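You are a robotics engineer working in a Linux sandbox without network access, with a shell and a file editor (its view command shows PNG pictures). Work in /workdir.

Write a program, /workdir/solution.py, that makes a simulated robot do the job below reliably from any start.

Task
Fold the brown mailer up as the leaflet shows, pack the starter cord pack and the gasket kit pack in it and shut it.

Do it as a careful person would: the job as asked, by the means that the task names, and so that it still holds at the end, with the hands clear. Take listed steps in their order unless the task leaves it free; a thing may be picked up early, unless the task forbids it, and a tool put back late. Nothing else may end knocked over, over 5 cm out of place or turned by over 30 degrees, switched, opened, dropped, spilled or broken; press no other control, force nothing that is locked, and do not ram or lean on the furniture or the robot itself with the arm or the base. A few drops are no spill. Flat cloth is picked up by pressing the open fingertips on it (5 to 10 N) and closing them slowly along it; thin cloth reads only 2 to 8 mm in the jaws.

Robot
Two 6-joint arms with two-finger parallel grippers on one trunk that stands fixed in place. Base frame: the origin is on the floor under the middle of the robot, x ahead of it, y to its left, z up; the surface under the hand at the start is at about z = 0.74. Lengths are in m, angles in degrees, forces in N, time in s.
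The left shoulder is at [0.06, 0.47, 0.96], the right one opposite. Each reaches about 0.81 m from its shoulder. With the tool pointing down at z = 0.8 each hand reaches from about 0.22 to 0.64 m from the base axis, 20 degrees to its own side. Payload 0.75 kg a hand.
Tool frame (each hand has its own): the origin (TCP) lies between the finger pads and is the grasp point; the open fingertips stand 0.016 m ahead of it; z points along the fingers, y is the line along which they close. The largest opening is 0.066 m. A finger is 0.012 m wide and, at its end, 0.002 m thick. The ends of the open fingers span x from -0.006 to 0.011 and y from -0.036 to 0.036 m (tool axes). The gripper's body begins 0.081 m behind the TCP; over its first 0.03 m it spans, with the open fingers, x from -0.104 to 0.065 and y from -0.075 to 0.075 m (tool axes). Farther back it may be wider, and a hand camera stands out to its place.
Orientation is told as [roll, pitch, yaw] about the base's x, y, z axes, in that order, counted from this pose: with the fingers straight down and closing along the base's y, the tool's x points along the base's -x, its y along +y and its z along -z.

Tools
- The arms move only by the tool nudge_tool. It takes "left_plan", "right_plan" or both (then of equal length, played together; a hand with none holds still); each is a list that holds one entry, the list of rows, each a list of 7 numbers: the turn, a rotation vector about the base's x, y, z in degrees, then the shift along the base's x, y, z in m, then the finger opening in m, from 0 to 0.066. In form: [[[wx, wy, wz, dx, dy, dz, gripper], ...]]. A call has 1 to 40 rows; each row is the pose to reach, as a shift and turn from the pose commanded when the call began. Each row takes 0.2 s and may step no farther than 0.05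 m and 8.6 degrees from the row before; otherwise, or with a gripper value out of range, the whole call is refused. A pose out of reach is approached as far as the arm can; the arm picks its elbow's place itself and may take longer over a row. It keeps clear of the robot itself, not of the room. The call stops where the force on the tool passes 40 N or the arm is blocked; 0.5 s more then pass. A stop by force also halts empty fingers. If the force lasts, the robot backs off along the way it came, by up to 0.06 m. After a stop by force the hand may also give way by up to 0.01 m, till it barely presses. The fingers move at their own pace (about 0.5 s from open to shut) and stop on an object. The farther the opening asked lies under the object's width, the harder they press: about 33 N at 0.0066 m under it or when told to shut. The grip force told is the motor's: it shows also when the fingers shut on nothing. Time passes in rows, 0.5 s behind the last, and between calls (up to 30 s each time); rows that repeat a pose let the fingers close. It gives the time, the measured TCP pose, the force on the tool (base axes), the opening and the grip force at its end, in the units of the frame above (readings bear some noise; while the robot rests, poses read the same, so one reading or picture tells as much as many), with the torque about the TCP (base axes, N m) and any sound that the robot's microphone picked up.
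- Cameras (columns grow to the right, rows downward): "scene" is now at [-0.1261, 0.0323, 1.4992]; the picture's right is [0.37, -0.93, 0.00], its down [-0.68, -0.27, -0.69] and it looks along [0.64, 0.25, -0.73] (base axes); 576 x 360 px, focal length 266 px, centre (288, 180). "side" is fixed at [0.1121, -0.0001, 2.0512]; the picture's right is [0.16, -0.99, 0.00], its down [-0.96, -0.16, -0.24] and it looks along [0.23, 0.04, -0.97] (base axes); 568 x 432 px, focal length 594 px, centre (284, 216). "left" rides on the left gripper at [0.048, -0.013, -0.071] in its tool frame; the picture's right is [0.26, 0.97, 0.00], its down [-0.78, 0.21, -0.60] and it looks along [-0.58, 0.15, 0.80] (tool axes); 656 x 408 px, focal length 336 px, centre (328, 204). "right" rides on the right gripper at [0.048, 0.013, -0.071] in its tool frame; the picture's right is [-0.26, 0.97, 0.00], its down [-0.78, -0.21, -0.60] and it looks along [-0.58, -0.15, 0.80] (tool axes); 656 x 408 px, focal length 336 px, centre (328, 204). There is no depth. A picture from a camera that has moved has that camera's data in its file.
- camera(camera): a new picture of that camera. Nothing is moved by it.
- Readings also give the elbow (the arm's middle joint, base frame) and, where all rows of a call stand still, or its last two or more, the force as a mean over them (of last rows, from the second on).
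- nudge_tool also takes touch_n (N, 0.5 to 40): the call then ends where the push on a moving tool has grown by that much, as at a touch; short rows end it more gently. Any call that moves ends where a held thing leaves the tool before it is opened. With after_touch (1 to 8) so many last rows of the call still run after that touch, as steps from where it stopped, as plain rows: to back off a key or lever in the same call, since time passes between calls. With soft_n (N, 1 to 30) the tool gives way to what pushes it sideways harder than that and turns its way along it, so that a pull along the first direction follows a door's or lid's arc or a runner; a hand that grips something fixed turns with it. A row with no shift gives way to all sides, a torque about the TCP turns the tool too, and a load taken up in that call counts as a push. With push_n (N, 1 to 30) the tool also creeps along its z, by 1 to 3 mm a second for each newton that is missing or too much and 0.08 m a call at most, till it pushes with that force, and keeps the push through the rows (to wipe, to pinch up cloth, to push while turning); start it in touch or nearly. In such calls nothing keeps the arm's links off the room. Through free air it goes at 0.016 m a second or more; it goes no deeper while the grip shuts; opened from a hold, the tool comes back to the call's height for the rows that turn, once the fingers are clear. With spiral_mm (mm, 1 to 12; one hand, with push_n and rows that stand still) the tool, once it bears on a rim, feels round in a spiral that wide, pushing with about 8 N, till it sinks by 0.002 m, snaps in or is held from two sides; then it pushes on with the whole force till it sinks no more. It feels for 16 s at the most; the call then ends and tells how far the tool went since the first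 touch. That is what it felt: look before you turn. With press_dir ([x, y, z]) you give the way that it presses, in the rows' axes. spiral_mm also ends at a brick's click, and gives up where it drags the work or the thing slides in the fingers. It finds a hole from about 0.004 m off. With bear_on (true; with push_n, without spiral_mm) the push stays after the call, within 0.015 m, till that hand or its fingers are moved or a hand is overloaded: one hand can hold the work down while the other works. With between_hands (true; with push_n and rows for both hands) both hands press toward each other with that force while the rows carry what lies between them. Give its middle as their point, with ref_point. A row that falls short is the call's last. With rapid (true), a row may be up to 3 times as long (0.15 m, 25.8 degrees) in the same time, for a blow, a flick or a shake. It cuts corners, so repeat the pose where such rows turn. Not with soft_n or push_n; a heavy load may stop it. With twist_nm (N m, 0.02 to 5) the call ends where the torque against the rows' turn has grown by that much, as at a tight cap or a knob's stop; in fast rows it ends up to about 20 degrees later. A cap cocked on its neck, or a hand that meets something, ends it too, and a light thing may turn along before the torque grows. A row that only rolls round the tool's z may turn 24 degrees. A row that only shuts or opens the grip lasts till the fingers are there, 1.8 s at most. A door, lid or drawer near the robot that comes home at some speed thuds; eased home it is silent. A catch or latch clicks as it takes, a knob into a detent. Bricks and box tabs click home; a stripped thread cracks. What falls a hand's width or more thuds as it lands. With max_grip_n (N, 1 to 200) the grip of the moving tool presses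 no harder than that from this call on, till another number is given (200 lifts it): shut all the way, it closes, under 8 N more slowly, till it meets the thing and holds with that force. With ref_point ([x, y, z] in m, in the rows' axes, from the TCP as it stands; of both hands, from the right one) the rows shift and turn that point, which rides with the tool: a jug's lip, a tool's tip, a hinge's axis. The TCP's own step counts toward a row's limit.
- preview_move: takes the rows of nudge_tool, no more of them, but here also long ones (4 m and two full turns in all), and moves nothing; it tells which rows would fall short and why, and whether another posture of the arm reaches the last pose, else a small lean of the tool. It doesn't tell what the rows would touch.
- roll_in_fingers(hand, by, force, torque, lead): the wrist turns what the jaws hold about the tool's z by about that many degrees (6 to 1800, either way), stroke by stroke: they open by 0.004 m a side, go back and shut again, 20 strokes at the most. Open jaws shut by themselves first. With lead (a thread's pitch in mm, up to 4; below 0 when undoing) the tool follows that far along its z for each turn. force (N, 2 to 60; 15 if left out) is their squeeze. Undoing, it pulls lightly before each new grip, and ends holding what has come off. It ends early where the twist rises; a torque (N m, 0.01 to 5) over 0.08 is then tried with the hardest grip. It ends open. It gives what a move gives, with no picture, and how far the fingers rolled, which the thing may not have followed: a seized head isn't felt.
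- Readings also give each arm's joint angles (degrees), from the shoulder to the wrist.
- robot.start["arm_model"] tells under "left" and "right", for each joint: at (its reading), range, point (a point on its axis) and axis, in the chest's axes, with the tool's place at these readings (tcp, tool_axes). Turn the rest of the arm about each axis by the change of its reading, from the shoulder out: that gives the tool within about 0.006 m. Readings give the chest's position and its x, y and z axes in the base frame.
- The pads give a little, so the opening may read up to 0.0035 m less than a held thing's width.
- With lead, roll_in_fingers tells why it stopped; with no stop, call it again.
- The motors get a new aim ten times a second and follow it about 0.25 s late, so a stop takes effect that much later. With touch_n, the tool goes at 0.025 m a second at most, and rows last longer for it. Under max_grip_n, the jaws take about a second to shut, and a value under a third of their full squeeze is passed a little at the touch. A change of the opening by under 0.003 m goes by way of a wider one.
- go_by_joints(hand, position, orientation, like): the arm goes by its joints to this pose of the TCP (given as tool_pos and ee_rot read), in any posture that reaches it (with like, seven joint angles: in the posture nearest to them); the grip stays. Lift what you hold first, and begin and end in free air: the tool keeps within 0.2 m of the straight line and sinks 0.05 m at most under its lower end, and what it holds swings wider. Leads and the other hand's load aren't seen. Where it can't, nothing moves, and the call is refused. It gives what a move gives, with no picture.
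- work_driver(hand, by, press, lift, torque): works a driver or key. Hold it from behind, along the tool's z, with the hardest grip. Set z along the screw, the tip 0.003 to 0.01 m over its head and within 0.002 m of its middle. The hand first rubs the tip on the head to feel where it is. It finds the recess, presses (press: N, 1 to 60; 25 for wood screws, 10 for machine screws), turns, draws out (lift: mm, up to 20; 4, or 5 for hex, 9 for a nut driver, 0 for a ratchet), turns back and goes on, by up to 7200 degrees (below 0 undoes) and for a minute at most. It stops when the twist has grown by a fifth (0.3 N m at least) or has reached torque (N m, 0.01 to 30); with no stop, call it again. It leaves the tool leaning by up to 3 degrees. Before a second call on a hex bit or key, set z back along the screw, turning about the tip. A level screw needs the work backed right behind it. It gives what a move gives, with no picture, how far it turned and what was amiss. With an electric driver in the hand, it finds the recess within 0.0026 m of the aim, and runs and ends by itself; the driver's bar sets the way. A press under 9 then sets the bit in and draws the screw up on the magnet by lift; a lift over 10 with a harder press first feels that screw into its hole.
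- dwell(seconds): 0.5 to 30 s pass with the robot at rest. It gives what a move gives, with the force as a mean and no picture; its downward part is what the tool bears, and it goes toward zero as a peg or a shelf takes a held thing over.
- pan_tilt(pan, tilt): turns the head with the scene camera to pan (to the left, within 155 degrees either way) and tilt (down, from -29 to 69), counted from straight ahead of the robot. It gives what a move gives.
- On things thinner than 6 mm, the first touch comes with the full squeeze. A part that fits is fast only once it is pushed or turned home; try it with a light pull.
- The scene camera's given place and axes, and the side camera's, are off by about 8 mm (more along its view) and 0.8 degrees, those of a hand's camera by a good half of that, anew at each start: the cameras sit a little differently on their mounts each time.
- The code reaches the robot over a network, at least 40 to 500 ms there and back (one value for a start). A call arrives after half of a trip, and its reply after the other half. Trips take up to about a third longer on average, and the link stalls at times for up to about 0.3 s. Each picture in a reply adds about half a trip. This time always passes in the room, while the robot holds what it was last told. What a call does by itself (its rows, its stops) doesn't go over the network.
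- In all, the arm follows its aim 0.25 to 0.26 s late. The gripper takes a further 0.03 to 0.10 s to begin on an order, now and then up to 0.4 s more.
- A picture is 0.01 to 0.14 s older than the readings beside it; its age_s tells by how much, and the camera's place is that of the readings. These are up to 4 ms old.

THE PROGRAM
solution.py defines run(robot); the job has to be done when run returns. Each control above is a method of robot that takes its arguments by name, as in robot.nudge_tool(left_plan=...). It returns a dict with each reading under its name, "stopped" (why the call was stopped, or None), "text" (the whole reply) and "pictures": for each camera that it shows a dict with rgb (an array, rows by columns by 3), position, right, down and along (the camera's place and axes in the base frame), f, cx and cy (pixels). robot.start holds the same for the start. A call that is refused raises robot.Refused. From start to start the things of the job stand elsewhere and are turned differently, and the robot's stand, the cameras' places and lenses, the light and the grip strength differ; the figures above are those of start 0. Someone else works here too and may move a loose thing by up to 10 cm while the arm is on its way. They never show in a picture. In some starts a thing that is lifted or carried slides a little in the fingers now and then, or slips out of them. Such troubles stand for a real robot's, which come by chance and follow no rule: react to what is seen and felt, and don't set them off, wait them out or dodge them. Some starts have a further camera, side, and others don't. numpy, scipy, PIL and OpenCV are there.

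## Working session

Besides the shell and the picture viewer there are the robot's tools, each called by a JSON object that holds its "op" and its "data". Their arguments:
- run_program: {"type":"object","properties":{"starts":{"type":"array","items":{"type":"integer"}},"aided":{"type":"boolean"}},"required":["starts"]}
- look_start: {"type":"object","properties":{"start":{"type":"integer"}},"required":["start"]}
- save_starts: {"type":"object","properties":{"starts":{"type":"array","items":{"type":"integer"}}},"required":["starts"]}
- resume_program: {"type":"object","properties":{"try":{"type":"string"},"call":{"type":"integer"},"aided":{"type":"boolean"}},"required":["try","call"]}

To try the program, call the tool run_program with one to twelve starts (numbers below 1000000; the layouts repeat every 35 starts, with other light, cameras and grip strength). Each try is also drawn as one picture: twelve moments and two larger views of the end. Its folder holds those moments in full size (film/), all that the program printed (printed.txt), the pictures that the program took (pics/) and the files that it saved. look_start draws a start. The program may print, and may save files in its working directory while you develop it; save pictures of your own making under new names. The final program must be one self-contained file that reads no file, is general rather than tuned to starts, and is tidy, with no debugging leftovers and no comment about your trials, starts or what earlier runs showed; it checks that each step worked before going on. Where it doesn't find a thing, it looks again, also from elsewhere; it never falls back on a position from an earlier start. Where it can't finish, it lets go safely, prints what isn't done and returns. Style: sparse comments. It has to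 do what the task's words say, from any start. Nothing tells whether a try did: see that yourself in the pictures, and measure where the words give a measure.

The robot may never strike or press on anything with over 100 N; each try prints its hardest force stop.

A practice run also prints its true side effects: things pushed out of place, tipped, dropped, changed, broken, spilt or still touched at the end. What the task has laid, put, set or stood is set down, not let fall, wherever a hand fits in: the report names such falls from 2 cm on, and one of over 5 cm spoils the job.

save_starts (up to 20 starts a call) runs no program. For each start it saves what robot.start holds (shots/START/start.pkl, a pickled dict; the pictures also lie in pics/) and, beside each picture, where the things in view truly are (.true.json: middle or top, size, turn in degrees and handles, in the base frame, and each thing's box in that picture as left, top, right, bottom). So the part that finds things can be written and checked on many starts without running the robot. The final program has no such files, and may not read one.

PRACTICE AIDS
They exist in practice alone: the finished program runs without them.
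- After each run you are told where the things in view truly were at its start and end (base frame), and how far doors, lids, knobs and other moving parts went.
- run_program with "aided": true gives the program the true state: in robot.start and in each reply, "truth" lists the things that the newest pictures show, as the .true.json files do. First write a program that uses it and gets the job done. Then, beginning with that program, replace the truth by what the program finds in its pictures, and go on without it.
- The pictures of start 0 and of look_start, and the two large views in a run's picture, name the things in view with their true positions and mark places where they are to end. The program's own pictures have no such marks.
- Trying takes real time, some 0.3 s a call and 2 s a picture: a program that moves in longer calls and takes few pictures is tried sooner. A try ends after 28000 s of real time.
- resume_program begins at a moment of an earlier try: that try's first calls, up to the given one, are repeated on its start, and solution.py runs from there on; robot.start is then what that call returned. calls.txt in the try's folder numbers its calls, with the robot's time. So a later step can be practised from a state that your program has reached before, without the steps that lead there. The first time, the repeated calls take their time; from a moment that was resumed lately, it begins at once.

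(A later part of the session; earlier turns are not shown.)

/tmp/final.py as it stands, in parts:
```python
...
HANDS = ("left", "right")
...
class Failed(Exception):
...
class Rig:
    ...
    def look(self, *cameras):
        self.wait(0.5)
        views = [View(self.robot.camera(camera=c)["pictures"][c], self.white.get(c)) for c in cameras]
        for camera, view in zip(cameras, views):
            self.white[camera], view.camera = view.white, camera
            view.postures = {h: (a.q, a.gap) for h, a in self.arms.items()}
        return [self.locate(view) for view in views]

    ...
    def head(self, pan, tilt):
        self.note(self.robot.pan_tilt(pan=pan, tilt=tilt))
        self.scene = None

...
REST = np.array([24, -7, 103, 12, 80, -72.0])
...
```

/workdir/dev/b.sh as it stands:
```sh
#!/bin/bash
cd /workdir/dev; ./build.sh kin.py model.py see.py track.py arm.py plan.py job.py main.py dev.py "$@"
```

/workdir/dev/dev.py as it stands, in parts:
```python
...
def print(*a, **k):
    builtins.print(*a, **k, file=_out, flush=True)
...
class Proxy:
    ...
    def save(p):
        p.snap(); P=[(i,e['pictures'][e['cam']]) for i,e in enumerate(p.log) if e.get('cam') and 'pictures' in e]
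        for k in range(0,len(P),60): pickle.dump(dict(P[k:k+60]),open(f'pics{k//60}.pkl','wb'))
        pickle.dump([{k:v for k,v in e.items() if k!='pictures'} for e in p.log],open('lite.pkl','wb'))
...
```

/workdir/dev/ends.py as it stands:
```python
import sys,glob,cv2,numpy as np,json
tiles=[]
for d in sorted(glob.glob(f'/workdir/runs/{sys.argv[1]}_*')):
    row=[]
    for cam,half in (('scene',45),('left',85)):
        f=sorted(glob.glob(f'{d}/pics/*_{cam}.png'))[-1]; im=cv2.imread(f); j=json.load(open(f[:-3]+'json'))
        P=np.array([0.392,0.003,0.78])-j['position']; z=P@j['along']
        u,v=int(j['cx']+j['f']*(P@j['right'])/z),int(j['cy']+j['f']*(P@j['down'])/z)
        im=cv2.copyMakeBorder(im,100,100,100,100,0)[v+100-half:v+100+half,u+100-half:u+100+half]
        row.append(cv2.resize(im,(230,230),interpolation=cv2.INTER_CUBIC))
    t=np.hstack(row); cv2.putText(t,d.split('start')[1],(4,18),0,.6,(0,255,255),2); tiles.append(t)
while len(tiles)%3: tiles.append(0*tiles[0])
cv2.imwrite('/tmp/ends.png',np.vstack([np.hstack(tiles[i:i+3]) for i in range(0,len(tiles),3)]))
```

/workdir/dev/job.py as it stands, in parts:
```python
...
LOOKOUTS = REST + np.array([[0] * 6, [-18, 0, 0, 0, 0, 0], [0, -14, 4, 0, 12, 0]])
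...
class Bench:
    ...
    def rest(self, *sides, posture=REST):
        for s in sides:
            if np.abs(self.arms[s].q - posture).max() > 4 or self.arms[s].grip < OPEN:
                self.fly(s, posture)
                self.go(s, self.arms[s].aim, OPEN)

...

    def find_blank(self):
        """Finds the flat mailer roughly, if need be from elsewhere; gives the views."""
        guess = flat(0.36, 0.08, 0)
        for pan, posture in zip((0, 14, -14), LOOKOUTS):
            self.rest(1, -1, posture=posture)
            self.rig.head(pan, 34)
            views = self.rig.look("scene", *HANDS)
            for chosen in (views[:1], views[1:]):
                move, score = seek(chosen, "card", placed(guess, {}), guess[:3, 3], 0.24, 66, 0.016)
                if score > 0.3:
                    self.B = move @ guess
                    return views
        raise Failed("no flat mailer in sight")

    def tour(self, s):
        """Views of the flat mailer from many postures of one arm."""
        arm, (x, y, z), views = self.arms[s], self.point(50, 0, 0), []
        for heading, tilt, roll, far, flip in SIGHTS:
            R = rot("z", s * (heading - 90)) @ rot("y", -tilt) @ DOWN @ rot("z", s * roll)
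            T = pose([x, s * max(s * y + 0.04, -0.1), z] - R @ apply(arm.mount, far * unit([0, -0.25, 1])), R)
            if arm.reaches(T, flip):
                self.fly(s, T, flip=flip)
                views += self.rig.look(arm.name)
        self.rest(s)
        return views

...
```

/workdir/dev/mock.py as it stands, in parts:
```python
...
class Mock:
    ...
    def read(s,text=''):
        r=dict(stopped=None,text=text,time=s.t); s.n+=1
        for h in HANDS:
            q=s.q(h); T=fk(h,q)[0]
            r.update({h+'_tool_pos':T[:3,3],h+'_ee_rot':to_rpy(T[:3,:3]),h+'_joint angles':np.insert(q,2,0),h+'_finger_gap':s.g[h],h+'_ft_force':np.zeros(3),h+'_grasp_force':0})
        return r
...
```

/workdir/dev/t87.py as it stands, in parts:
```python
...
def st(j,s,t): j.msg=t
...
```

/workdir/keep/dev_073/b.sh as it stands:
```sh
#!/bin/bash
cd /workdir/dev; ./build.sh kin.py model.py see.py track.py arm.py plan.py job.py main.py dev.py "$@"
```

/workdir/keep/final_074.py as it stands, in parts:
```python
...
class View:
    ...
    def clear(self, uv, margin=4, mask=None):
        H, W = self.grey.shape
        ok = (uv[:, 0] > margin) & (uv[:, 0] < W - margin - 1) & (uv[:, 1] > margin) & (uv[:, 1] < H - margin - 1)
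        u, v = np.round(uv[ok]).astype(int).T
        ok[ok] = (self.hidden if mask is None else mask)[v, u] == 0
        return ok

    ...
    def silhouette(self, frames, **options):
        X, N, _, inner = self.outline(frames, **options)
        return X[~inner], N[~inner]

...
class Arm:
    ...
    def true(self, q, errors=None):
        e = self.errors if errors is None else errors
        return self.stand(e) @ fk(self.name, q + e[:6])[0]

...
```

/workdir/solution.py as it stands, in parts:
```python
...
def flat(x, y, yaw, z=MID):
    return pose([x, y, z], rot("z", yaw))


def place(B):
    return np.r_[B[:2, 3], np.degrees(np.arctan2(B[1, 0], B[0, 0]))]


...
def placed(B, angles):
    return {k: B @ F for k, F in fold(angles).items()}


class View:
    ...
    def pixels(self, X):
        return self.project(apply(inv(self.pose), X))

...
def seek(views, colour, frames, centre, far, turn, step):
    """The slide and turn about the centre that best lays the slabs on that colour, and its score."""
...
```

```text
truly, at the end (base frame, m): brown mailer middle [0.397, -0.004, 0.741], turned -90.0 degrees; starter cord pack middle [0.4, 0.03, 0.752], turned -1.0 degrees; gasket kit pack middle [0.401, -0.036, 0.752], turned 179.0 degrees; brown mailer right wall top middle [0.396, -0.094, 0.805], turned to 78.8 degrees (shut 90.0, open 0.0); brown mailer left wall top middle [0.397, 0.086, 0.805], turned to 78.6 degrees (shut 90.0, open 0.0); brown mailer right front ear middle [0.362, -0.094, 0.774], turned to 89.5 degrees (shut 90.0, open 0.0); brown mailer right outer wall middle [0.396, -0.098, 0.773], turned to 89.6 degrees (shut 90.0, open 0.0); brown mailer right inner wall middle [0.396, -0.091, 0.775], turned to 100.4 degrees (shut 90.0, open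 0.0); brown mailer right lid wing middle [0.401, -0.087, 0.779], turned to 89.0 degrees (shut 90.0, open 0.0); brown mailer left front ear middle [0.363, 0.086, 0.774], turned to 89.5 degrees (shut 90.0, open 0.0); brown mailer left outer wall middle [0.397, 0.089, 0.773], turned to 89.6 degrees (shut 90.0, open 0.0); brown mailer right back ear middle [0.429, -0.095, 0.773], turned to 89.5 degrees (shut 90.0, open 0.0); brown mailer left inner wall middle [0.397, 0.082, 0.775], turned to 100.6 degrees (shut 90.0, open 0.0); brown mailer left lid wing middle [0.402, 0.078, 0.779], turned to 89.1 degrees (shut 90.0, open 0.0); brown mailer left back ear middle [0.43, 0.086, 0.773], turned to 89.5 degrees (shut 90.0, open 0.0); brown mailer lid middle [0.401, -0.004, 0.802], turned to 94.5 degrees (shut 90.0, open 0.0)
truly, parts that move: brown mailer right back ear turns from 90 (shut) to 0 (open) degrees: 0 at the start, -18.9 to 153.3 on the way, 89.5 at the end; brown mailer right lid wing turns from 90 (shut) to 0 (open) degrees: 0 at the start, -0.6 to 97.1 on the way, 89 at the end; brown mailer back wall turns from 90 (shut) to 0 (open) degrees: -0 at the start, -0 to 142.7 on the way, 87.9 at the end; brown mailer right outer wall turns from 90 (shut) to 0 (open) degrees: -0 at the start, -0 to 90.4 on the way, 89.6 at the end; brown mailer lid turns from 90 (shut) to 0 (open) degrees: -0 at the start, -0.9 to 94.6 on the way, 94.5 at the end; brown mailer right wall top turns from 90 (shut) to 0 (open) degrees: 0 at the start, 0 to 86.3 on the way, 78.8 at the end; brown mailer right inner wall turns from 90 (shut) to 0 (open) degrees: 0 at the start, 0 to 109.9 on the way, 100.4 at the end; brown mailer left outer wall turns from 90 (shut) to 0 (open) degrees: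 -0 at the start, -0.1 to 90.3 on the way, 89.6 at the end
The mailer is folded, packed and shut.
```

```bash
cd /workdir/dev
python3 - <<'E'
import glob,cv2,numpy as np
F=sorted(glob.glob('/workdir/runs/076_start10502/pics/*.png')); print([f.split('/')[-1] for f in F])
F=[f for f in F if '/000_' not in f][:6]
T=[cv2.resize(cv2.imread(f),(430,268)) for f in F]
cv2.imwrite('/tmp/a.png',np.vstack([np.hstack(T[:3]),np.hstack(T[3:6])]))
for f in F[:3]:
    im=cv2.imread(f)[...,::-1]; print(f[-14:],np.percentile(im.reshape(-1,3),[10,50,90],axis=0).tolist())
E
```

```text
['000_left.png', '000_right.png', '000_scene.png', '000_side.png', '008_scene.png', '009_left.png', '010_right.png', '018_scene.png', '019_left.png', '020_right.png', '028_scene.png', '029_left.png', '030_right.png']
/008_scene.png [[64.0, 59.0, 56.0], [142.0, 130.0, 120.0], [254.0, 239.0, 214.0]]
s/009_left.png [[45.0, 40.0, 34.0], [116.0, 105.0, 101.0], [255.0, 255.0, 244.0]]
/010_right.png [[16.0, 14.0, 12.0], [90.0, 85.0, 79.0], [209.0, 198.0, 165.0]]
```

View /tmp/a.png

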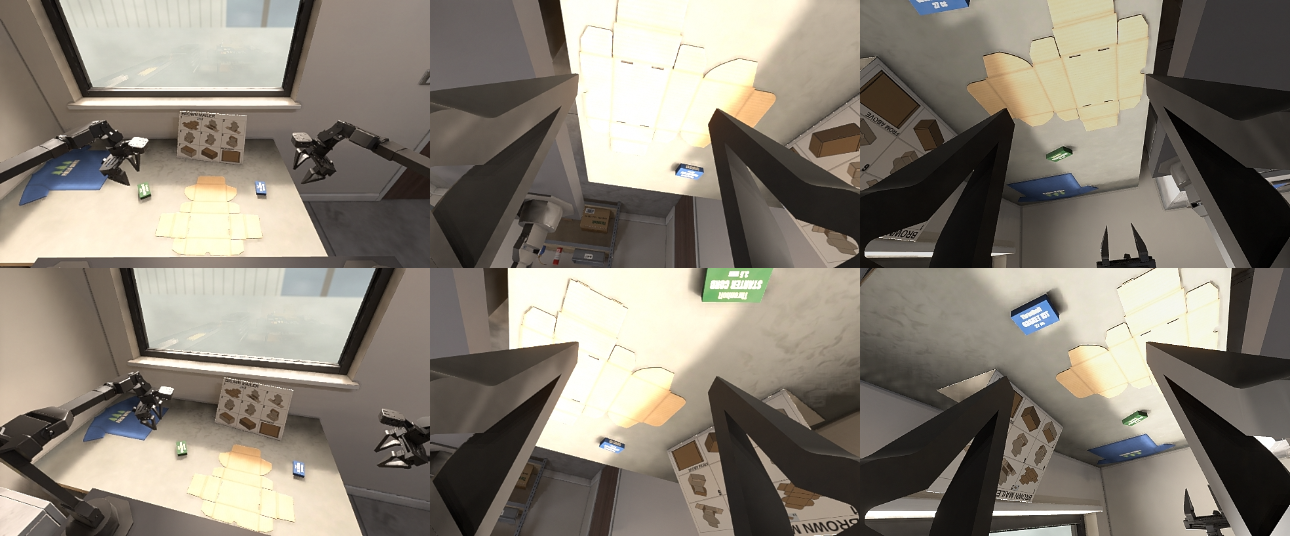

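```bash
cd /workdir/dev; cat > t89.py <<'E'
import sys,glob,json
exec(open('/workdir/solution.py').read())
def load(f):
    j=json.load(open(f[:-3]+'json')); j['rgb']=cv2.imread(f)[...,::-1].copy(); return j
if __name__=='__main__':
    out=[]
    for f in sorted(glob.glob('/workdir/runs/076_start10502/pics/0[0-2]8_scene.png')):
        p=load(f); v=View(p); guess=flat(.36,.08,0)
        move,score=seek([v],'card',placed(guess,{}),guess[:3,3],.24,66,.016)
        print(f[-14:],v.white,score,place(move@guess))
        for X in ([.34,.03,.743],[.5,.03,.743],[.25,.2,.74],[.3,-.23,.74],[.55,.2,.74],[.45,-.17,.74],[.58,-.15,.74]):
            u,w=v.pixels(np.array(X)).astype(int); print('  ',X,p['rgb'][w,u],round(float(v.tint['card'][w,u]),2),round(float(v.sharp['card'][w,u]),2))
        out.append(np.hstack([p['rgb'][170:,130:470,::-1],cv2.cvtColor((v.tint['card'][170:,130:470]*255).astype(np.uint8),8),cv2.cvtColor(np.clip(v.sharp['card'][170:,130:470]*200,0,255).astype(np.uint8),8)]))
    cv2.imwrite('/tmp/a.png',np.vstack(out[:2]))
E
python3 t89.py; ls ../shots | wc -l; ls ../shots | tr '\n' ' '
```

```text
/008_scene.png [1.0880027  1.0128189  0.89823365] 0.33524855971336365 [0.328 0.016 0.   ]
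   [0.34, 0.03, 0.743] [255 255 226] 0.49 0.36
   [0.5, 0.03, 0.743] [255 241 185] 1.0 0.76
   [0.25, 0.2, 0.74] [255 246 224] 0.51 0.37
   [0.3, -0.23, 0.74] [248 232 209] 0.5 0.46
   [0.55, 0.2, 0.74] [201 185 163] 0.05 0.52
   [0.45, -0.17, 0.74] [245 229 207] 0.4 0.46
   [0.58, -0.15, 0.74] [177 164 146] 0.01 0.49
/018_scene.png [1.0878489  1.0122439  0.89887494] 0.382272869348526 [0.328 0.016 0.   ]
   [0.34, 0.03, 0.743] [255 255 220] 0.57 0.42
   [0.5, 0.03, 0.743] [254 242 187] 1.0 0.73
   [0.25, 0.2, 0.74] [255 242 220] 0.58 0.43
   [0.3, -0.23, 0.74] [245 230 206] 0.4 0.47
   [0.55, 0.2, 0.74] [192 177 155] 0.06 0.51
   [0.45, -0.17, 0.74] [242 227 203] 0.3 0.48
   [0.58, -0.15, 0.74] [174 160 142] 0.03 0.51
/028_scene.png [1.089076   1.0121678  0.89728254] 0.3324621021747589 [0.328 0.032 0.   ]
   [0.34, 0.03, 0.743] [255 255 222] 0.54 0.4
   [0.5, 0.03, 0.743] [255 242 184] 1.0 0.77
   [0.25, 0.2, 0.74] [255 246 223] 0.54 0.39
   [0.3, -0.23, 0.74] [246 231 207] 0.43 0.46
   [0.55, 0.2, 0.74] [191 175 155] 0.04 0.5
   [0.45, -0.17, 0.74] [243 226 203] 0.3 0.48
   [0.58, -0.15, 0.74] [179 164 146] 0.03 0.51
35
0 1 10 11 12 13 14 15 16 17 18 19 2 20 21 22 23 24 25 26 27 28 29 3 30 31 32 33 34 4 5 6 7 8 9 
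```

View /tmp/a.png

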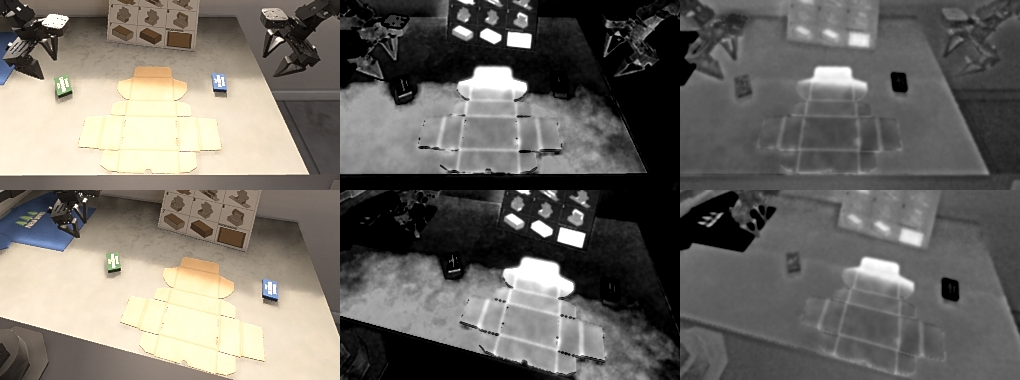

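```bash
cd /workdir/dev; python3 - <<'E'
s=open('job.py').read()
old=s[s.index("    def find_blank(self):"):s.index("    def tour(self, s):")]
new='''    def find_blank(self):
        """Finds the flat mailer roughly, if need be from elsewhere; gives the views."""
        guess = flat(0.36, 0.08, 0)
        for pan, posture, enough in zip((0, 14, -14, 0), (*LOOKOUTS, REST), (0.3, 0.3, 0.3, 0.12)):
            self.rest(1, -1, posture=posture)
            self.rig.head(pan, 34)
            views = self.rig.look("scene", *HANDS)
            for chosen in (views[:1], views[1:]):
                move, score = seek(chosen, "card", placed(guess, {}), guess[:3, 3], 0.24, 66, 0.016)
                self.st(1, f"blank {score:.2f}") if self.B is not None else print("blank", score, place(move @ guess))
                if score > enough:
                    self.B = move @ guess
                    return views
        raise Failed("no flat mailer in sight")

'''
open('job.py','w').write(s.replace(old,new))
E
cat e33.py; ./b.sh e33.py; cat t87.py
```

```text
def run(robot): devrun(robot)
from t84 import *
import sys,copy,lib
np.set_printoptions(precision=1,suppress=True,linewidth=200)
G=register.__globals__
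def st(j,s,t): j.msg=t
Bench.st=st
for a in sys.argv[1:]:
    run,n,k=map(int,a.split(':')); out=[]; ref=None
    for name,b in (('x',0),):
        j,V,T=survey_views(run,n,k)
        for x in j.arms.values(): x.errors=np.zeros(12)
        V=V[1:]; ok=j.calibrated(V)
        P=[]
        for s in (1,-1):
            for p,R in (((.39,.1*s,.76),DOWN),((.35,.15*s,.78),leaning([0,-s],45,[1,0,0]))):
                q=ik(NAME[s],pose(p,R)); P.append(apply(inv(j.B),j.arms[s].true(q)[:3,3])*1000)
        P=np.array(P); ref=P if ref is None else ref
        print(a,name,ok,j.msg,np.round(np.median([v.shares for v in V if len(v.shares)==2],0)*100) if name=='both' else '',flush=True)
```

{"op": "save_starts", "data": {"starts": [20000,20001,20002,20003,20004,20005,20006,20007,20008,20009,20010,20011,20012,20013,20014,20015,20016,20017,20018,20019]}}

```text
shots/20000: start.pkl, pics/000_scene.true.json, pics/000_right.true.json, pics/000_left.true.json, pics/000_side.true.json
shots/20001: start.pkl, pics/000_scene.true.json, pics/000_right.true.json, pics/000_left.true.json, pics/000_side.true.json
shots/20002: start.pkl, pics/000_scene.true.json, pics/000_right.true.json, pics/000_left.true.json, pics/000_side.true.json
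shots/20003: start.pkl, pics/000_scene.true.json, pics/000_right.true.json, pics/000_left.true.json, pics/000_side.true.json
shots/20004: start.pkl, pics/000_scene.true.json, pics/000_right.true.json, pics/000_left.true.json, pics/000_side.true.json
shots/20005: start.pkl, pics/000_scene.true.json, pics/000_right.true.json, pics/000_left.true.json, pics/000_side.true.json
shots/20006: start.pkl, pics/000_scene.true.json, pics/000_right.true.json, pics/000_left.true.json, pics/000_side.true.json
shots/20007: start.pkl, pics/000_scene.true.json, pics/000_right.true.json, pics/000_left.true.json, pics/000_side.true.json
shots/20008: start.pkl, pics/000_scene.true.json, pics/000_right.true.json, pics/000_left.true.json, pics/000_side.true.json
shots/20009: start.pkl, pics/000_scene.true.json, pics/000_right.true.json, pics/000_left.true.json, pics/000_side.true.json
shots/20010: start.pkl, pics/000_scene.true.json, pics/000_right.true.json, pics/000_left.true.json, pics/000_side.true.json
shots/20011: start.pkl, pics/000_scene.true.json, pics/000_right.true.json, pics/000_left.true.json, pics/000_side.true.json
shots/20012: start.pkl, pics/000_scene.true.json, pics/000_right.true.json, pics/000_left.true.json, pics/000_side.true.json
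shots/20013: start.pkl, pics/000_scene.true.json, pics/000_right.true.json, pics/000_left.true.json, pics/000_side.true.json
shots/20014: start.pkl, pics/000_scene.true.json, pics/000_right.true.json, pics/000_left.true.json, pics/000_side.true.json
shots/20015: start.pkl, pics/000_scene.true.json, pics/000_right.true.json, pics/000_left.true.json, pics/000_side.true.json
shots/20016: start.pkl, pics/000_scene.true.json, pics/000_right.true.json, pics/000_left.true.json, pics/000_side.true.json
shots/20017: start.pkl, pics/000_scene.true.json, pics/000_right.true.json, pics/000_left.true.json, pics/000_side.true.json
shots/20018: start.pkl, pics/000_scene.true.json, pics/000_right.true.json, pics/000_left.true.json, pics/000_side.true.json
shots/20019: start.pkl, pics/000_scene.true.json, pics/000_right.true.json, pics/000_left.true.json, pics/000_side.true.json
```

{"op": "save_starts", "data": {"starts": [20020,20021,20022,20023,20024,20025,20026,20027,20028,20029,20030,20031,20032,20033,20034,20035,20036,20037,20038,20039]}}

```text
shots/20020: start.pkl, pics/000_scene.true.json, pics/000_right.true.json, pics/000_left.true.json, pics/000_side.true.json
shots/20021: start.pkl, pics/000_scene.true.json, pics/000_right.true.json, pics/000_left.true.json, pics/000_side.true.json
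shots/20022: start.pkl, pics/000_scene.true.json, pics/000_right.true.json, pics/000_left.true.json, pics/000_side.true.json
shots/20023: start.pkl, pics/000_scene.true.json, pics/000_right.true.json, pics/000_left.true.json, pics/000_side.true.json
shots/20024: start.pkl, pics/000_scene.true.json, pics/000_right.true.json, pics/000_left.true.json, pics/000_side.true.json
shots/20025: start.pkl, pics/000_scene.true.json, pics/000_right.true.json, pics/000_left.true.json, pics/000_side.true.json
shots/20026: start.pkl, pics/000_scene.true.json, pics/000_right.true.json, pics/000_left.true.json, pics/000_side.true.json
shots/20027: start.pkl, pics/000_scene.true.json, pics/000_right.true.json, pics/000_left.true.json, pics/000_side.true.json
shots/20028: start.pkl, pics/000_scene.true.json, pics/000_right.true.json, pics/000_left.true.json, pics/000_side.true.json
shots/20029: start.pkl, pics/000_scene.true.json, pics/000_right.true.json, pics/000_left.true.json, pics/000_side.true.json
shots/20030: start.pkl, pics/000_scene.true.json, pics/000_right.true.json, pics/000_left.true.json, pics/000_side.true.json
shots/20031: start.pkl, pics/000_scene.true.json, pics/000_right.true.json, pics/000_left.true.json, pics/000_side.true.json
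shots/20032: start.pkl, pics/000_scene.true.json, pics/000_right.true.json, pics/000_left.true.json, pics/000_side.true.json
shots/20033: start.pkl, pics/000_scene.true.json, pics/000_right.true.json, pics/000_left.true.json, pics/000_side.true.json
shots/20034: start.pkl, pics/000_scene.true.json, pics/000_right.true.json, pics/000_left.true.json, pics/000_side.true.json
shots/20035: start.pkl, pics/000_scene.true.json, pics/000_right.true.json, pics/000_left.true.json, pics/000_side.true.json
shots/20036: start.pkl, pics/000_scene.true.json, pics/000_right.true.json, pics/000_left.true.json, pics/000_side.true.json
shots/20037: start.pkl, pics/000_scene.true.json, pics/000_right.true.json, pics/000_left.true.json, pics/000_side.true.json
shots/20038: start.pkl, pics/000_scene.true.json, pics/000_right.true.json, pics/000_left.true.json, pics/000_side.true.json
shots/20039: start.pkl, pics/000_scene.true.json, pics/000_right.true.json, pics/000_left.true.json, pics/000_side.true.json
```

{"op": "save_starts", "data": {"starts": [20040,20041,20042,20043,20044,20045,20046,20047,20048,20049,20050,20051,20052,20053,20054,20055,20056,20057,20058,20059]}}

```text
shots/20040: start.pkl, pics/000_scene.true.json, pics/000_right.true.json, pics/000_left.true.json, pics/000_side.true.json
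shots/20041: start.pkl, pics/000_scene.true.json, pics/000_right.true.json, pics/000_left.true.json, pics/000_side.true.json
shots/20042: start.pkl, pics/000_scene.true.json, pics/000_right.true.json, pics/000_left.true.json, pics/000_side.true.json
shots/20043: start.pkl, pics/000_scene.true.json, pics/000_right.true.json, pics/000_left.true.json, pics/000_side.true.json
shots/20044: start.pkl, pics/000_scene.true.json, pics/000_right.true.json, pics/000_left.true.json, pics/000_side.true.json
shots/20045: start.pkl, pics/000_scene.true.json, pics/000_right.true.json, pics/000_left.true.json, pics/000_side.true.json
shots/20046: start.pkl, pics/000_scene.true.json, pics/000_right.true.json, pics/000_left.true.json, pics/000_side.true.json
shots/20047: start.pkl, pics/000_scene.true.json, pics/000_right.true.json, pics/000_left.true.json, pics/000_side.true.json
shots/20048: start.pkl, pics/000_scene.true.json, pics/000_right.true.json, pics/000_left.true.json, pics/000_side.true.json
shots/20049: start.pkl, pics/000_scene.true.json, pics/000_right.true.json, pics/000_left.true.json, pics/000_side.true.json
shots/20050: start.pkl, pics/000_scene.true.json, pics/000_right.true.json, pics/000_left.true.json, pics/000_side.true.json
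shots/20051: start.pkl, pics/000_scene.true.json, pics/000_right.true.json, pics/000_left.true.json, pics/000_side.true.json
shots/20052: start.pkl, pics/000_scene.true.json, pics/000_right.true.json, pics/000_left.true.json, pics/000_side.true.json
shots/20053: start.pkl, pics/000_scene.true.json, pics/000_right.true.json, pics/000_left.true.json, pics/000_side.true.json
shots/20054: start.pkl, pics/000_scene.true.json, pics/000_right.true.json, pics/000_left.true.json, pics/000_side.true.json
shots/20055: start.pkl, pics/000_scene.true.json, pics/000_right.true.json, pics/000_left.true.json, pics/000_side.true.json
shots/20056: start.pkl, pics/000_scene.true.json, pics/000_right.true.json, pics/000_left.true.json, pics/000_side.true.json
shots/20057: start.pkl, pics/000_scene.true.json, pics/000_right.true.json, pics/000_left.true.json, pics/000_side.true.json
shots/20058: start.pkl, pics/000_scene.true.json, pics/000_right.true.json, pics/000_left.true.json, pics/000_side.true.json
shots/20059: start.pkl, pics/000_scene.true.json, pics/000_right.true.json, pics/000_left.true.json, pics/000_side.true.json
```

{"op": "save_starts", "data": {"starts": [20060,20061,20062,20063,20064,20065,20066,20067,20068,20069,20070,20071,20072,20073,20074,20075,20076,20077,20078,20079]}}

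```text
shots/20060: start.pkl, pics/000_scene.true.json, pics/000_right.true.json, pics/000_left.true.json, pics/000_side.true.json
shots/20061: start.pkl, pics/000_scene.true.json, pics/000_right.true.json, pics/000_left.true.json, pics/000_side.true.json
shots/20062: start.pkl, pics/000_scene.true.json, pics/000_right.true.json, pics/000_left.true.json, pics/000_side.true.json
shots/20063: start.pkl, pics/000_scene.true.json, pics/000_right.true.json, pics/000_left.true.json, pics/000_side.true.json
shots/20064: start.pkl, pics/000_scene.true.json, pics/000_right.true.json, pics/000_left.true.json, pics/000_side.true.json
shots/20065: start.pkl, pics/000_scene.true.json, pics/000_right.true.json, pics/000_left.true.json, pics/000_side.true.json
shots/20066: start.pkl, pics/000_scene.true.json, pics/000_right.true.json, pics/000_left.true.json, pics/000_side.true.json
shots/20067: start.pkl, pics/000_scene.true.json, pics/000_right.true.json, pics/000_left.true.json, pics/000_side.true.json
shots/20068: start.pkl, pics/000_scene.true.json, pics/000_right.true.json, pics/000_left.true.json, pics/000_side.true.json
shots/20069: start.pkl, pics/000_scene.true.json, pics/000_right.true.json, pics/000_left.true.json, pics/000_side.true.json
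shots/20070: start.pkl, pics/000_scene.true.json, pics/000_right.true.json, pics/000_left.true.json, pics/000_side.true.json
shots/20071: start.pkl, pics/000_scene.true.json, pics/000_right.true.json, pics/000_left.true.json, pics/000_side.true.json
shots/20072: start.pkl, pics/000_scene.true.json, pics/000_right.true.json, pics/000_left.true.json, pics/000_side.true.json
shots/20073: start.pkl, pics/000_scene.true.json, pics/000_right.true.json, pics/000_left.true.json, pics/000_side.true.json
shots/20074: start.pkl, pics/000_scene.true.json, pics/000_right.true.json, pics/000_left.true.json, pics/000_side.true.json
shots/20075: start.pkl, pics/000_scene.true.json, pics/000_right.true.json, pics/000_left.true.json, pics/000_side.true.json
shots/20076: start.pkl, pics/000_scene.true.json, pics/000_right.true.json, pics/000_left.true.json, pics/000_side.true.json
shots/20077: start.pkl, pics/000_scene.true.json, pics/000_right.true.json, pics/000_left.true.json, pics/000_side.true.json
shots/20078: start.pkl, pics/000_scene.true.json, pics/000_right.true.json, pics/000_left.true.json, pics/000_side.true.json
shots/20079: start.pkl, pics/000_scene.true.json, pics/000_right.true.json, pics/000_left.true.json, pics/000_side.true.json
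```

{"op": "save_starts", "data": {"starts": [20080,20081,20082,20083,20084,20085,20086,20087,20088,20089,20090,20091,20092,20093,20094,20095,20096,20097,20098,20099]}}

```text
shots/20080: start.pkl, pics/000_scene.true.json, pics/000_right.true.json, pics/000_left.true.json, pics/000_side.true.json
shots/20081: start.pkl, pics/000_scene.true.json, pics/000_right.true.json, pics/000_left.true.json, pics/000_side.true.json
shots/20082: start.pkl, pics/000_scene.true.json, pics/000_right.true.json, pics/000_left.true.json, pics/000_side.true.json
shots/20083: start.pkl, pics/000_scene.true.json, pics/000_right.true.json, pics/000_left.true.json, pics/000_side.true.json
shots/20084: start.pkl, pics/000_scene.true.json, pics/000_right.true.json, pics/000_left.true.json, pics/000_side.true.json
shots/20085: start.pkl, pics/000_scene.true.json, pics/000_right.true.json, pics/000_left.true.json, pics/000_side.true.json
shots/20086: start.pkl, pics/000_scene.true.json, pics/000_right.true.json, pics/000_left.true.json, pics/000_side.true.json
shots/20087: start.pkl, pics/000_scene.true.json, pics/000_right.true.json, pics/000_left.true.json, pics/000_side.true.json
shots/20088: start.pkl, pics/000_scene.true.json, pics/000_right.true.json, pics/000_left.true.json, pics/000_side.true.json
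shots/20089: start.pkl, pics/000_scene.true.json, pics/000_right.true.json, pics/000_left.true.json, pics/000_side.true.json
shots/20090: start.pkl, pics/000_scene.true.json, pics/000_right.true.json, pics/000_left.true.json, pics/000_side.true.json
shots/20091: start.pkl, pics/000_scene.true.json, pics/000_right.true.json, pics/000_left.true.json, pics/000_side.true.json
shots/20092: start.pkl, pics/000_scene.true.json, pics/000_right.true.json, pics/000_left.true.json, pics/000_side.true.json
shots/20093: start.pkl, pics/000_scene.true.json, pics/000_right.true.json, pics/000_left.true.json, pics/000_side.true.json
shots/20094: start.pkl, pics/000_scene.true.json, pics/000_right.true.json, pics/000_left.true.json, pics/000_side.true.json
shots/20095: start.pkl, pics/000_scene.true.json, pics/000_right.true.json, pics/000_left.true.json, pics/000_side.true.json
shots/20096: start.pkl, pics/000_scene.true.json, pics/000_right.true.json, pics/000_left.true.json, pics/000_side.true.json
shots/20097: start.pkl, pics/000_scene.true.json, pics/000_right.true.json, pics/000_left.true.json, pics/000_side.true.json
shots/20098: start.pkl, pics/000_scene.true.json, pics/000_right.true.json, pics/000_left.true.json, pics/000_side.true.json
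shots/20099: start.pkl, pics/000_scene.true.json, pics/000_right.true.json, pics/000_left.true.json, pics/000_side.true.json
```

{"op": "save_starts", "data": {"starts": [20100,20101,20102,20103,20104,20105,20106,20107,20108,20109,20110,20111,20112,20113,20114,20115,20116,20117,20118,20119]}}

```text
shots/20100: start.pkl, pics/000_scene.true.json, pics/000_right.true.json, pics/000_left.true.json, pics/000_side.true.json
shots/20101: start.pkl, pics/000_scene.true.json, pics/000_right.true.json, pics/000_left.true.json, pics/000_side.true.json
shots/20102: start.pkl, pics/000_scene.true.json, pics/000_right.true.json, pics/000_left.true.json, pics/000_side.true.json
shots/20103: start.pkl, pics/000_scene.true.json, pics/000_right.true.json, pics/000_left.true.json, pics/000_side.true.json
shots/20104: start.pkl, pics/000_scene.true.json, pics/000_right.true.json, pics/000_left.true.json, pics/000_side.true.json
shots/20105: start.pkl, pics/000_scene.true.json, pics/000_right.true.json, pics/000_left.true.json, pics/000_side.true.json
shots/20106: start.pkl, pics/000_scene.true.json, pics/000_right.true.json, pics/000_left.true.json, pics/000_side.true.json
shots/20107: start.pkl, pics/000_scene.true.json, pics/000_right.true.json, pics/000_left.true.json, pics/000_side.true.json
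shots/20108: start.pkl, pics/000_scene.true.json, pics/000_right.true.json, pics/000_left.true.json, pics/000_side.true.json
shots/20109: start.pkl, pics/000_scene.true.json, pics/000_right.true.json, pics/000_left.true.json, pics/000_side.true.json
shots/20110: start.pkl, pics/000_scene.true.json, pics/000_right.true.json, pics/000_left.true.json, pics/000_side.true.json
shots/20111: start.pkl, pics/000_scene.true.json, pics/000_right.true.json, pics/000_left.true.json, pics/000_side.true.json
shots/20112: start.pkl, pics/000_scene.true.json, pics/000_right.true.json, pics/000_left.true.json, pics/000_side.true.json
shots/20113: start.pkl, pics/000_scene.true.json, pics/000_right.true.json, pics/000_left.true.json, pics/000_side.true.json
shots/20114: start.pkl, pics/000_scene.true.json, pics/000_right.true.json, pics/000_left.true.json, pics/000_side.true.json
shots/20115: start.pkl, pics/000_scene.true.json, pics/000_right.true.json, pics/000_left.true.json, pics/000_side.true.json
shots/20116: start.pkl, pics/000_scene.true.json, pics/000_right.true.json, pics/000_left.true.json, pics/000_side.true.json
shots/20117: start.pkl, pics/000_scene.true.json, pics/000_right.true.json, pics/000_left.true.json, pics/000_side.true.json
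shots/20118: start.pkl, pics/000_scene.true.json, pics/000_right.true.json, pics/000_left.true.json, pics/000_side.true.json
shots/20119: start.pkl, pics/000_scene.true.json, pics/000_right.true.json, pics/000_left.true.json, pics/000_side.true.json
```

{"op": "save_starts", "data": {"starts": [20120,20121,20122,20123,20124,20125,20126,20127,20128,20129,20130,20131,20132,20133,20134,20135,20136,20137,20138,20139]}}

```text
shots/20120: start.pkl, pics/000_scene.true.json, pics/000_right.true.json, pics/000_left.true.json, pics/000_side.true.json
shots/20121: start.pkl, pics/000_scene.true.json, pics/000_right.true.json, pics/000_left.true.json, pics/000_side.true.json
shots/20122: start.pkl, pics/000_scene.true.json, pics/000_right.true.json, pics/000_left.true.json, pics/000_side.true.json
shots/20123: start.pkl, pics/000_scene.true.json, pics/000_right.true.json, pics/000_left.true.json, pics/000_side.true.json
shots/20124: start.pkl, pics/000_scene.true.json, pics/000_right.true.json, pics/000_left.true.json, pics/000_side.true.json
shots/20125: start.pkl, pics/000_scene.true.json, pics/000_right.true.json, pics/000_left.true.json, pics/000_side.true.json
shots/20126: start.pkl, pics/000_scene.true.json, pics/000_right.true.json, pics/000_left.true.json, pics/000_side.true.json
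shots/20127: start.pkl, pics/000_scene.true.json, pics/000_right.true.json, pics/000_left.true.json, pics/000_side.true.json
shots/20128: start.pkl, pics/000_scene.true.json, pics/000_right.true.json, pics/000_left.true.json, pics/000_side.true.json
shots/20129: start.pkl, pics/000_scene.true.json, pics/000_right.true.json, pics/000_left.true.json, pics/000_side.true.json
shots/20130: start.pkl, pics/000_scene.true.json, pics/000_right.true.json, pics/000_left.true.json, pics/000_side.true.json
shots/20131: start.pkl, pics/000_scene.true.json, pics/000_right.true.json, pics/000_left.true.json, pics/000_side.true.json
shots/20132: start.pkl, pics/000_scene.true.json, pics/000_right.true.json, pics/000_left.true.json, pics/000_side.true.json
shots/20133: start.pkl, pics/000_scene.true.json, pics/000_right.true.json, pics/000_left.true.json, pics/000_side.true.json
shots/20134: start.pkl, pics/000_scene.true.json, pics/000_right.true.json, pics/000_left.true.json, pics/000_side.true.json
shots/20135: start.pkl, pics/000_scene.true.json, pics/000_right.true.json, pics/000_left.true.json, pics/000_side.true.json
shots/20136: start.pkl, pics/000_scene.true.json, pics/000_right.true.json, pics/000_left.true.json, pics/000_side.true.json
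shots/20137: start.pkl, pics/000_scene.true.json, pics/000_right.true.json, pics/000_left.true.json, pics/000_side.true.json
shots/20138: start.pkl, pics/000_scene.true.json, pics/000_right.true.json, pics/000_left.true.json, pics/000_side.true.json
shots/20139: start.pkl, pics/000_scene.true.json, pics/000_right.true.json, pics/000_left.true.json, pics/000_side.true.json
```

```bash
cd /workdir/dev
cat > t90.py <<'E'
import sys,glob,json,os
exec(open('/workdir/keep/final_074.py').read())
def load(f):
    j=json.load(open(f[:-3]+'json')); j['rgb']=cv2.imread(f)[...,::-1].copy(); return j
lay={}
for n in range(35):
    for c in ('scene','side','left','right'):
        f=f'/workdir/shots/{n}/pics/000_{c}.true.json'
        if os.path.exists(f):
            t=json.load(open(f)); t=t if isinstance(t,list) else next(v for v in t.values() if isinstance(v,list))
            for x in t:
                if x['name']=='brown mailer': lay[n]=flat(*x['centre'][:2],x['yaw']+90)
rows=[]
for d in sorted(glob.glob('/workdir/shots/20???'))+sorted(glob.glob('/workdir/runs/07[2-6]_*')):
    n=int(d.split('/')[-1].split('start')[-1]); B=lay[n%35]
    if not os.path.exists(d+'/pics/000_scene.png'): continue
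    p=load(d+'/pics/000_scene.png'); v=View(p); X,N=v.silhouette(placed(B,{}),whole=True)
    a,b=[v.pixels(X+k*N) for k in (-.02,.025)]; ok=v.clear(a)&v.clear(b)&(X[:,0]>.25); a,b=a[ok].astype(int),b[ok].astype(int)
    ci,co=p['rgb'][a[:,1],a[:,0]],p['rgb'][b[:,1],b[:,0]]; ok=(ci.mean(1)>45)&(co.mean(1)>45)
    rows.append((n,*np.percentile(co[ok],75,axis=0),*np.percentile(ci[ok],50,axis=0),np.median((v.tint['card'][a[:,1],a[:,0]]-v.tint['card'][b[:,1],b[:,0]])[ok]),np.median((v.sharp['card'][a[:,1],a[:,0]]-v.sharp['card'][b[:,1],b[:,0]])[ok])))
R=np.array(rows); np.set_printoptions(precision=2,suppress=True,linewidth=200)
print(len(R)); print(R[np.argsort(-R[:,2])[:14]]); print(R[np.argsort(R[:,2])[:5]]); print(R[np.argsort(R[:,8])[:10]])
np.save('/tmp/light.npy',R)
E
OMP_NUM_THREADS=1 python3 t90.py
```

```text
198
[[20013.     255.     255.     246.     255.     255.     238.       0.07     0.05]
 [ 3506.     251.     251.5    230.     255.     254.     206.       0.65     0.22]
 [20084.     255.     251.     217.     255.     255.     202.       0.16     0.03]
 [20085.     249.     246.     230.     255.     254.     216.       0.84     0.17]
 [ 3508.     243.     246.     228.25   255.     255.     208.       0.89     0.25]
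 [20073.     243.     244.     224.5    255.     254.     213.       0.84     0.21]
 [20115.     242.     243.     236.     255.     253.     213.       0.83     0.27]
 [20117.     247.     242.     230.     255.     255.     228.       0.33     0.06]
 [20057.     239.     241.     230.     254.     245.5    204.5      0.7      0.19]
 [10533.     249.     241.     229.     252.     240.5    195.5      0.89     0.25]
 [10502.     254.     240.     217.     255.     251.     214.       0.07     0.03]
 [20063.     244.     239.     210.     255.     254.     183.       0.89     0.34]
 [20060.     239.     236.     223.     252.     250.     215.       0.77     0.18]
 [10505.     240.     236.     220.     251.     244.     206.       0.69     0.21]]
[[20046.     103.     104.      97.     139.     117.      87.       0.96     0.77]
 [20026.     112.     109.      99.     155.     124.      87.       0.93     0.75]
 [20100.     113.     109.      96.     153.     125.      84.       0.99     0.76]
 [20065.     116.75   110.75    99.     146.5    116.      81.       0.98     0.77]
 [20052.     112.     114.     111.     151.     128.      97.       0.95     0.72]]
[[ 3530.     217.     197.     193.     216.     196.     173.       0.01    -0.  ]
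 [20084.     255.     251.     217.     255.     255.     202.       0.16     0.03]
 [10502.     254.     240.     217.     255.     251.     214.       0.07     0.03]
 [20013.     255.     255.     246.     255.     255.     238.       0.07     0.05]
 [20117.     247.     242.     230.     255.     255.     228.       0.33     0.06]
 [20105.     167.     172.     170.     168.     172.     158.       0.1      0.08]
 [20005.     242.     227.5    207.     250.     227.     198.       0.33     0.11]
 [20085.     249.     246.     230.     255.     254.     216.       0.84     0.17]
 [ 3517.     242.     226.5    199.     255.     244.     189.       0.83     0.18]
 [ 3517.     242.     226.5    199.     255.     244.     189.       0.83     0.18]]
```

```bash
cd /workdir; ls; md5sum solution.py keep/final_074.py; ls dev; cat dev/resume.txt 2>/dev/null; cat dev/b.sh; cat dev/e33.py; wc -l dev/*.py keep/final_074.py | tail -20
```

```text
__pycache__
dev
keep
pics
runs
shots
solution.py
start0
1867d318c6b5c740c518ddbf06b3abea  solution.py
c8900c92084736c8da72c64dedb7ea02  keep/final_074.py
aid.py
an.py
arm.py
arm_v1.py
b.sh
bot.py
both.sh
build.sh
cal62_0.pkl
cal62_1.pkl
cal62_10.pkl
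cal62_11.pkl
cal62_12.pkl
cal62_15.pkl
cal62_17.pkl
cal62_20.pkl
cal62_31.pkl
cal62_32.pkl
cal62_6.pkl
cal62_8.pkl
cal_2.pkl
cal_4.pkl
data.py
dev.py
dev_v1.py
e1.py
e10.py
e11.py
e12.py
e13.py
e14.py
e15.py
e16.py
e17.py
e18.py
e19.py
e2.py
e20.py
e21.py
e22.py
e23.py
e24.py
e25.py
e26.py
e27.py
e28.py
e29.py
e3.py
e30.py
e31.py
e32.py
e33.py
e34.py
e35.py
e4.py
e5.py
e6.py
e7.py
e8.py
e9.py
ends.py
ex.py
fake.py
final.py
geo.py
job.py
job_v1.py
job_v2.py
job_v3.py
job_v4.py
job_v5.py
kin.py
lib.py
main.py
main_v1.py
main_v2.py
mock.py
model.py
model_v1.py
obs.py
plan.py
prim.py
resume.txt
see.py
see_v1.py
see_v2.py
see_v3.py
sheet.py
srch.py
sum.sh
t1.py
t10.py
t11.py
t12.py
t13.py
t14.py
t15.py
t16.py
t17.py
t18.py
t19.py
t2.py
t20.py
t21.py
t22.py
t23.py
t24.py
t25.py
t26.py
t27.py
t28.py
t29.py
t3.py
t30.py
t31.py
t32.py
t33.py
t34.py
t35.py
t36.py
t37.py
t38.py
t39.py
t4.py
t40.py
t41.py
t42.py
t43.py
t44.py
t45.py
t46.py
t47.py
t48.py
t49.py
t5.py
t50.py
t51.py
t52.py
t53.py
t54.py
t55.py
t56.py
t57.py
t58.py
t59.py
t6.py
t60.py
t61.py
t62.py
t63.py
t64.py
t65.py
t66.py
t67.py
t68.py
t69.py
t7.py
t70.py
t71.py
t72.py
t73.py
t74.py
t75.py
t76.py
t77.py
t78.py
t79.py
t8.py
t80.py
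t81.py
t82.py
t83.py
t84.py
t85.py
t86.py
t87.py
t88.py
t89.py
t9.py
t90.py
track.py
track_a.py
unused.py
068_start3522 326
#!/bin/bash
cd /workdir/dev; ./build.sh kin.py model.py see.py track.py arm.py plan.py job.py main.py dev.py "$@"
def run(robot): devrun(robot)
    11 dev/t78.py
    24 dev/t79.py
    69 dev/t8.py
    17 dev/t80.py
    10 dev/t81.py
     8 dev/t82.py
     7 dev/t83.py
    22 dev/t84.py
    21 dev/t85.py
    13 dev/t86.py
    18 dev/t87.py
    15 dev/t88.py
    14 dev/t89.py
    35 dev/t9.py
    23 dev/t90.py
   153 dev/track.py
   115 dev/track_a.py
    12 dev/unused.py
  1655 keep/final_074.py
  9238 total
```

```bash
cd /workdir/dev; python3 ends.py 076; ls /tmp/ends.png
```

```text
/tmp/ends.png
```

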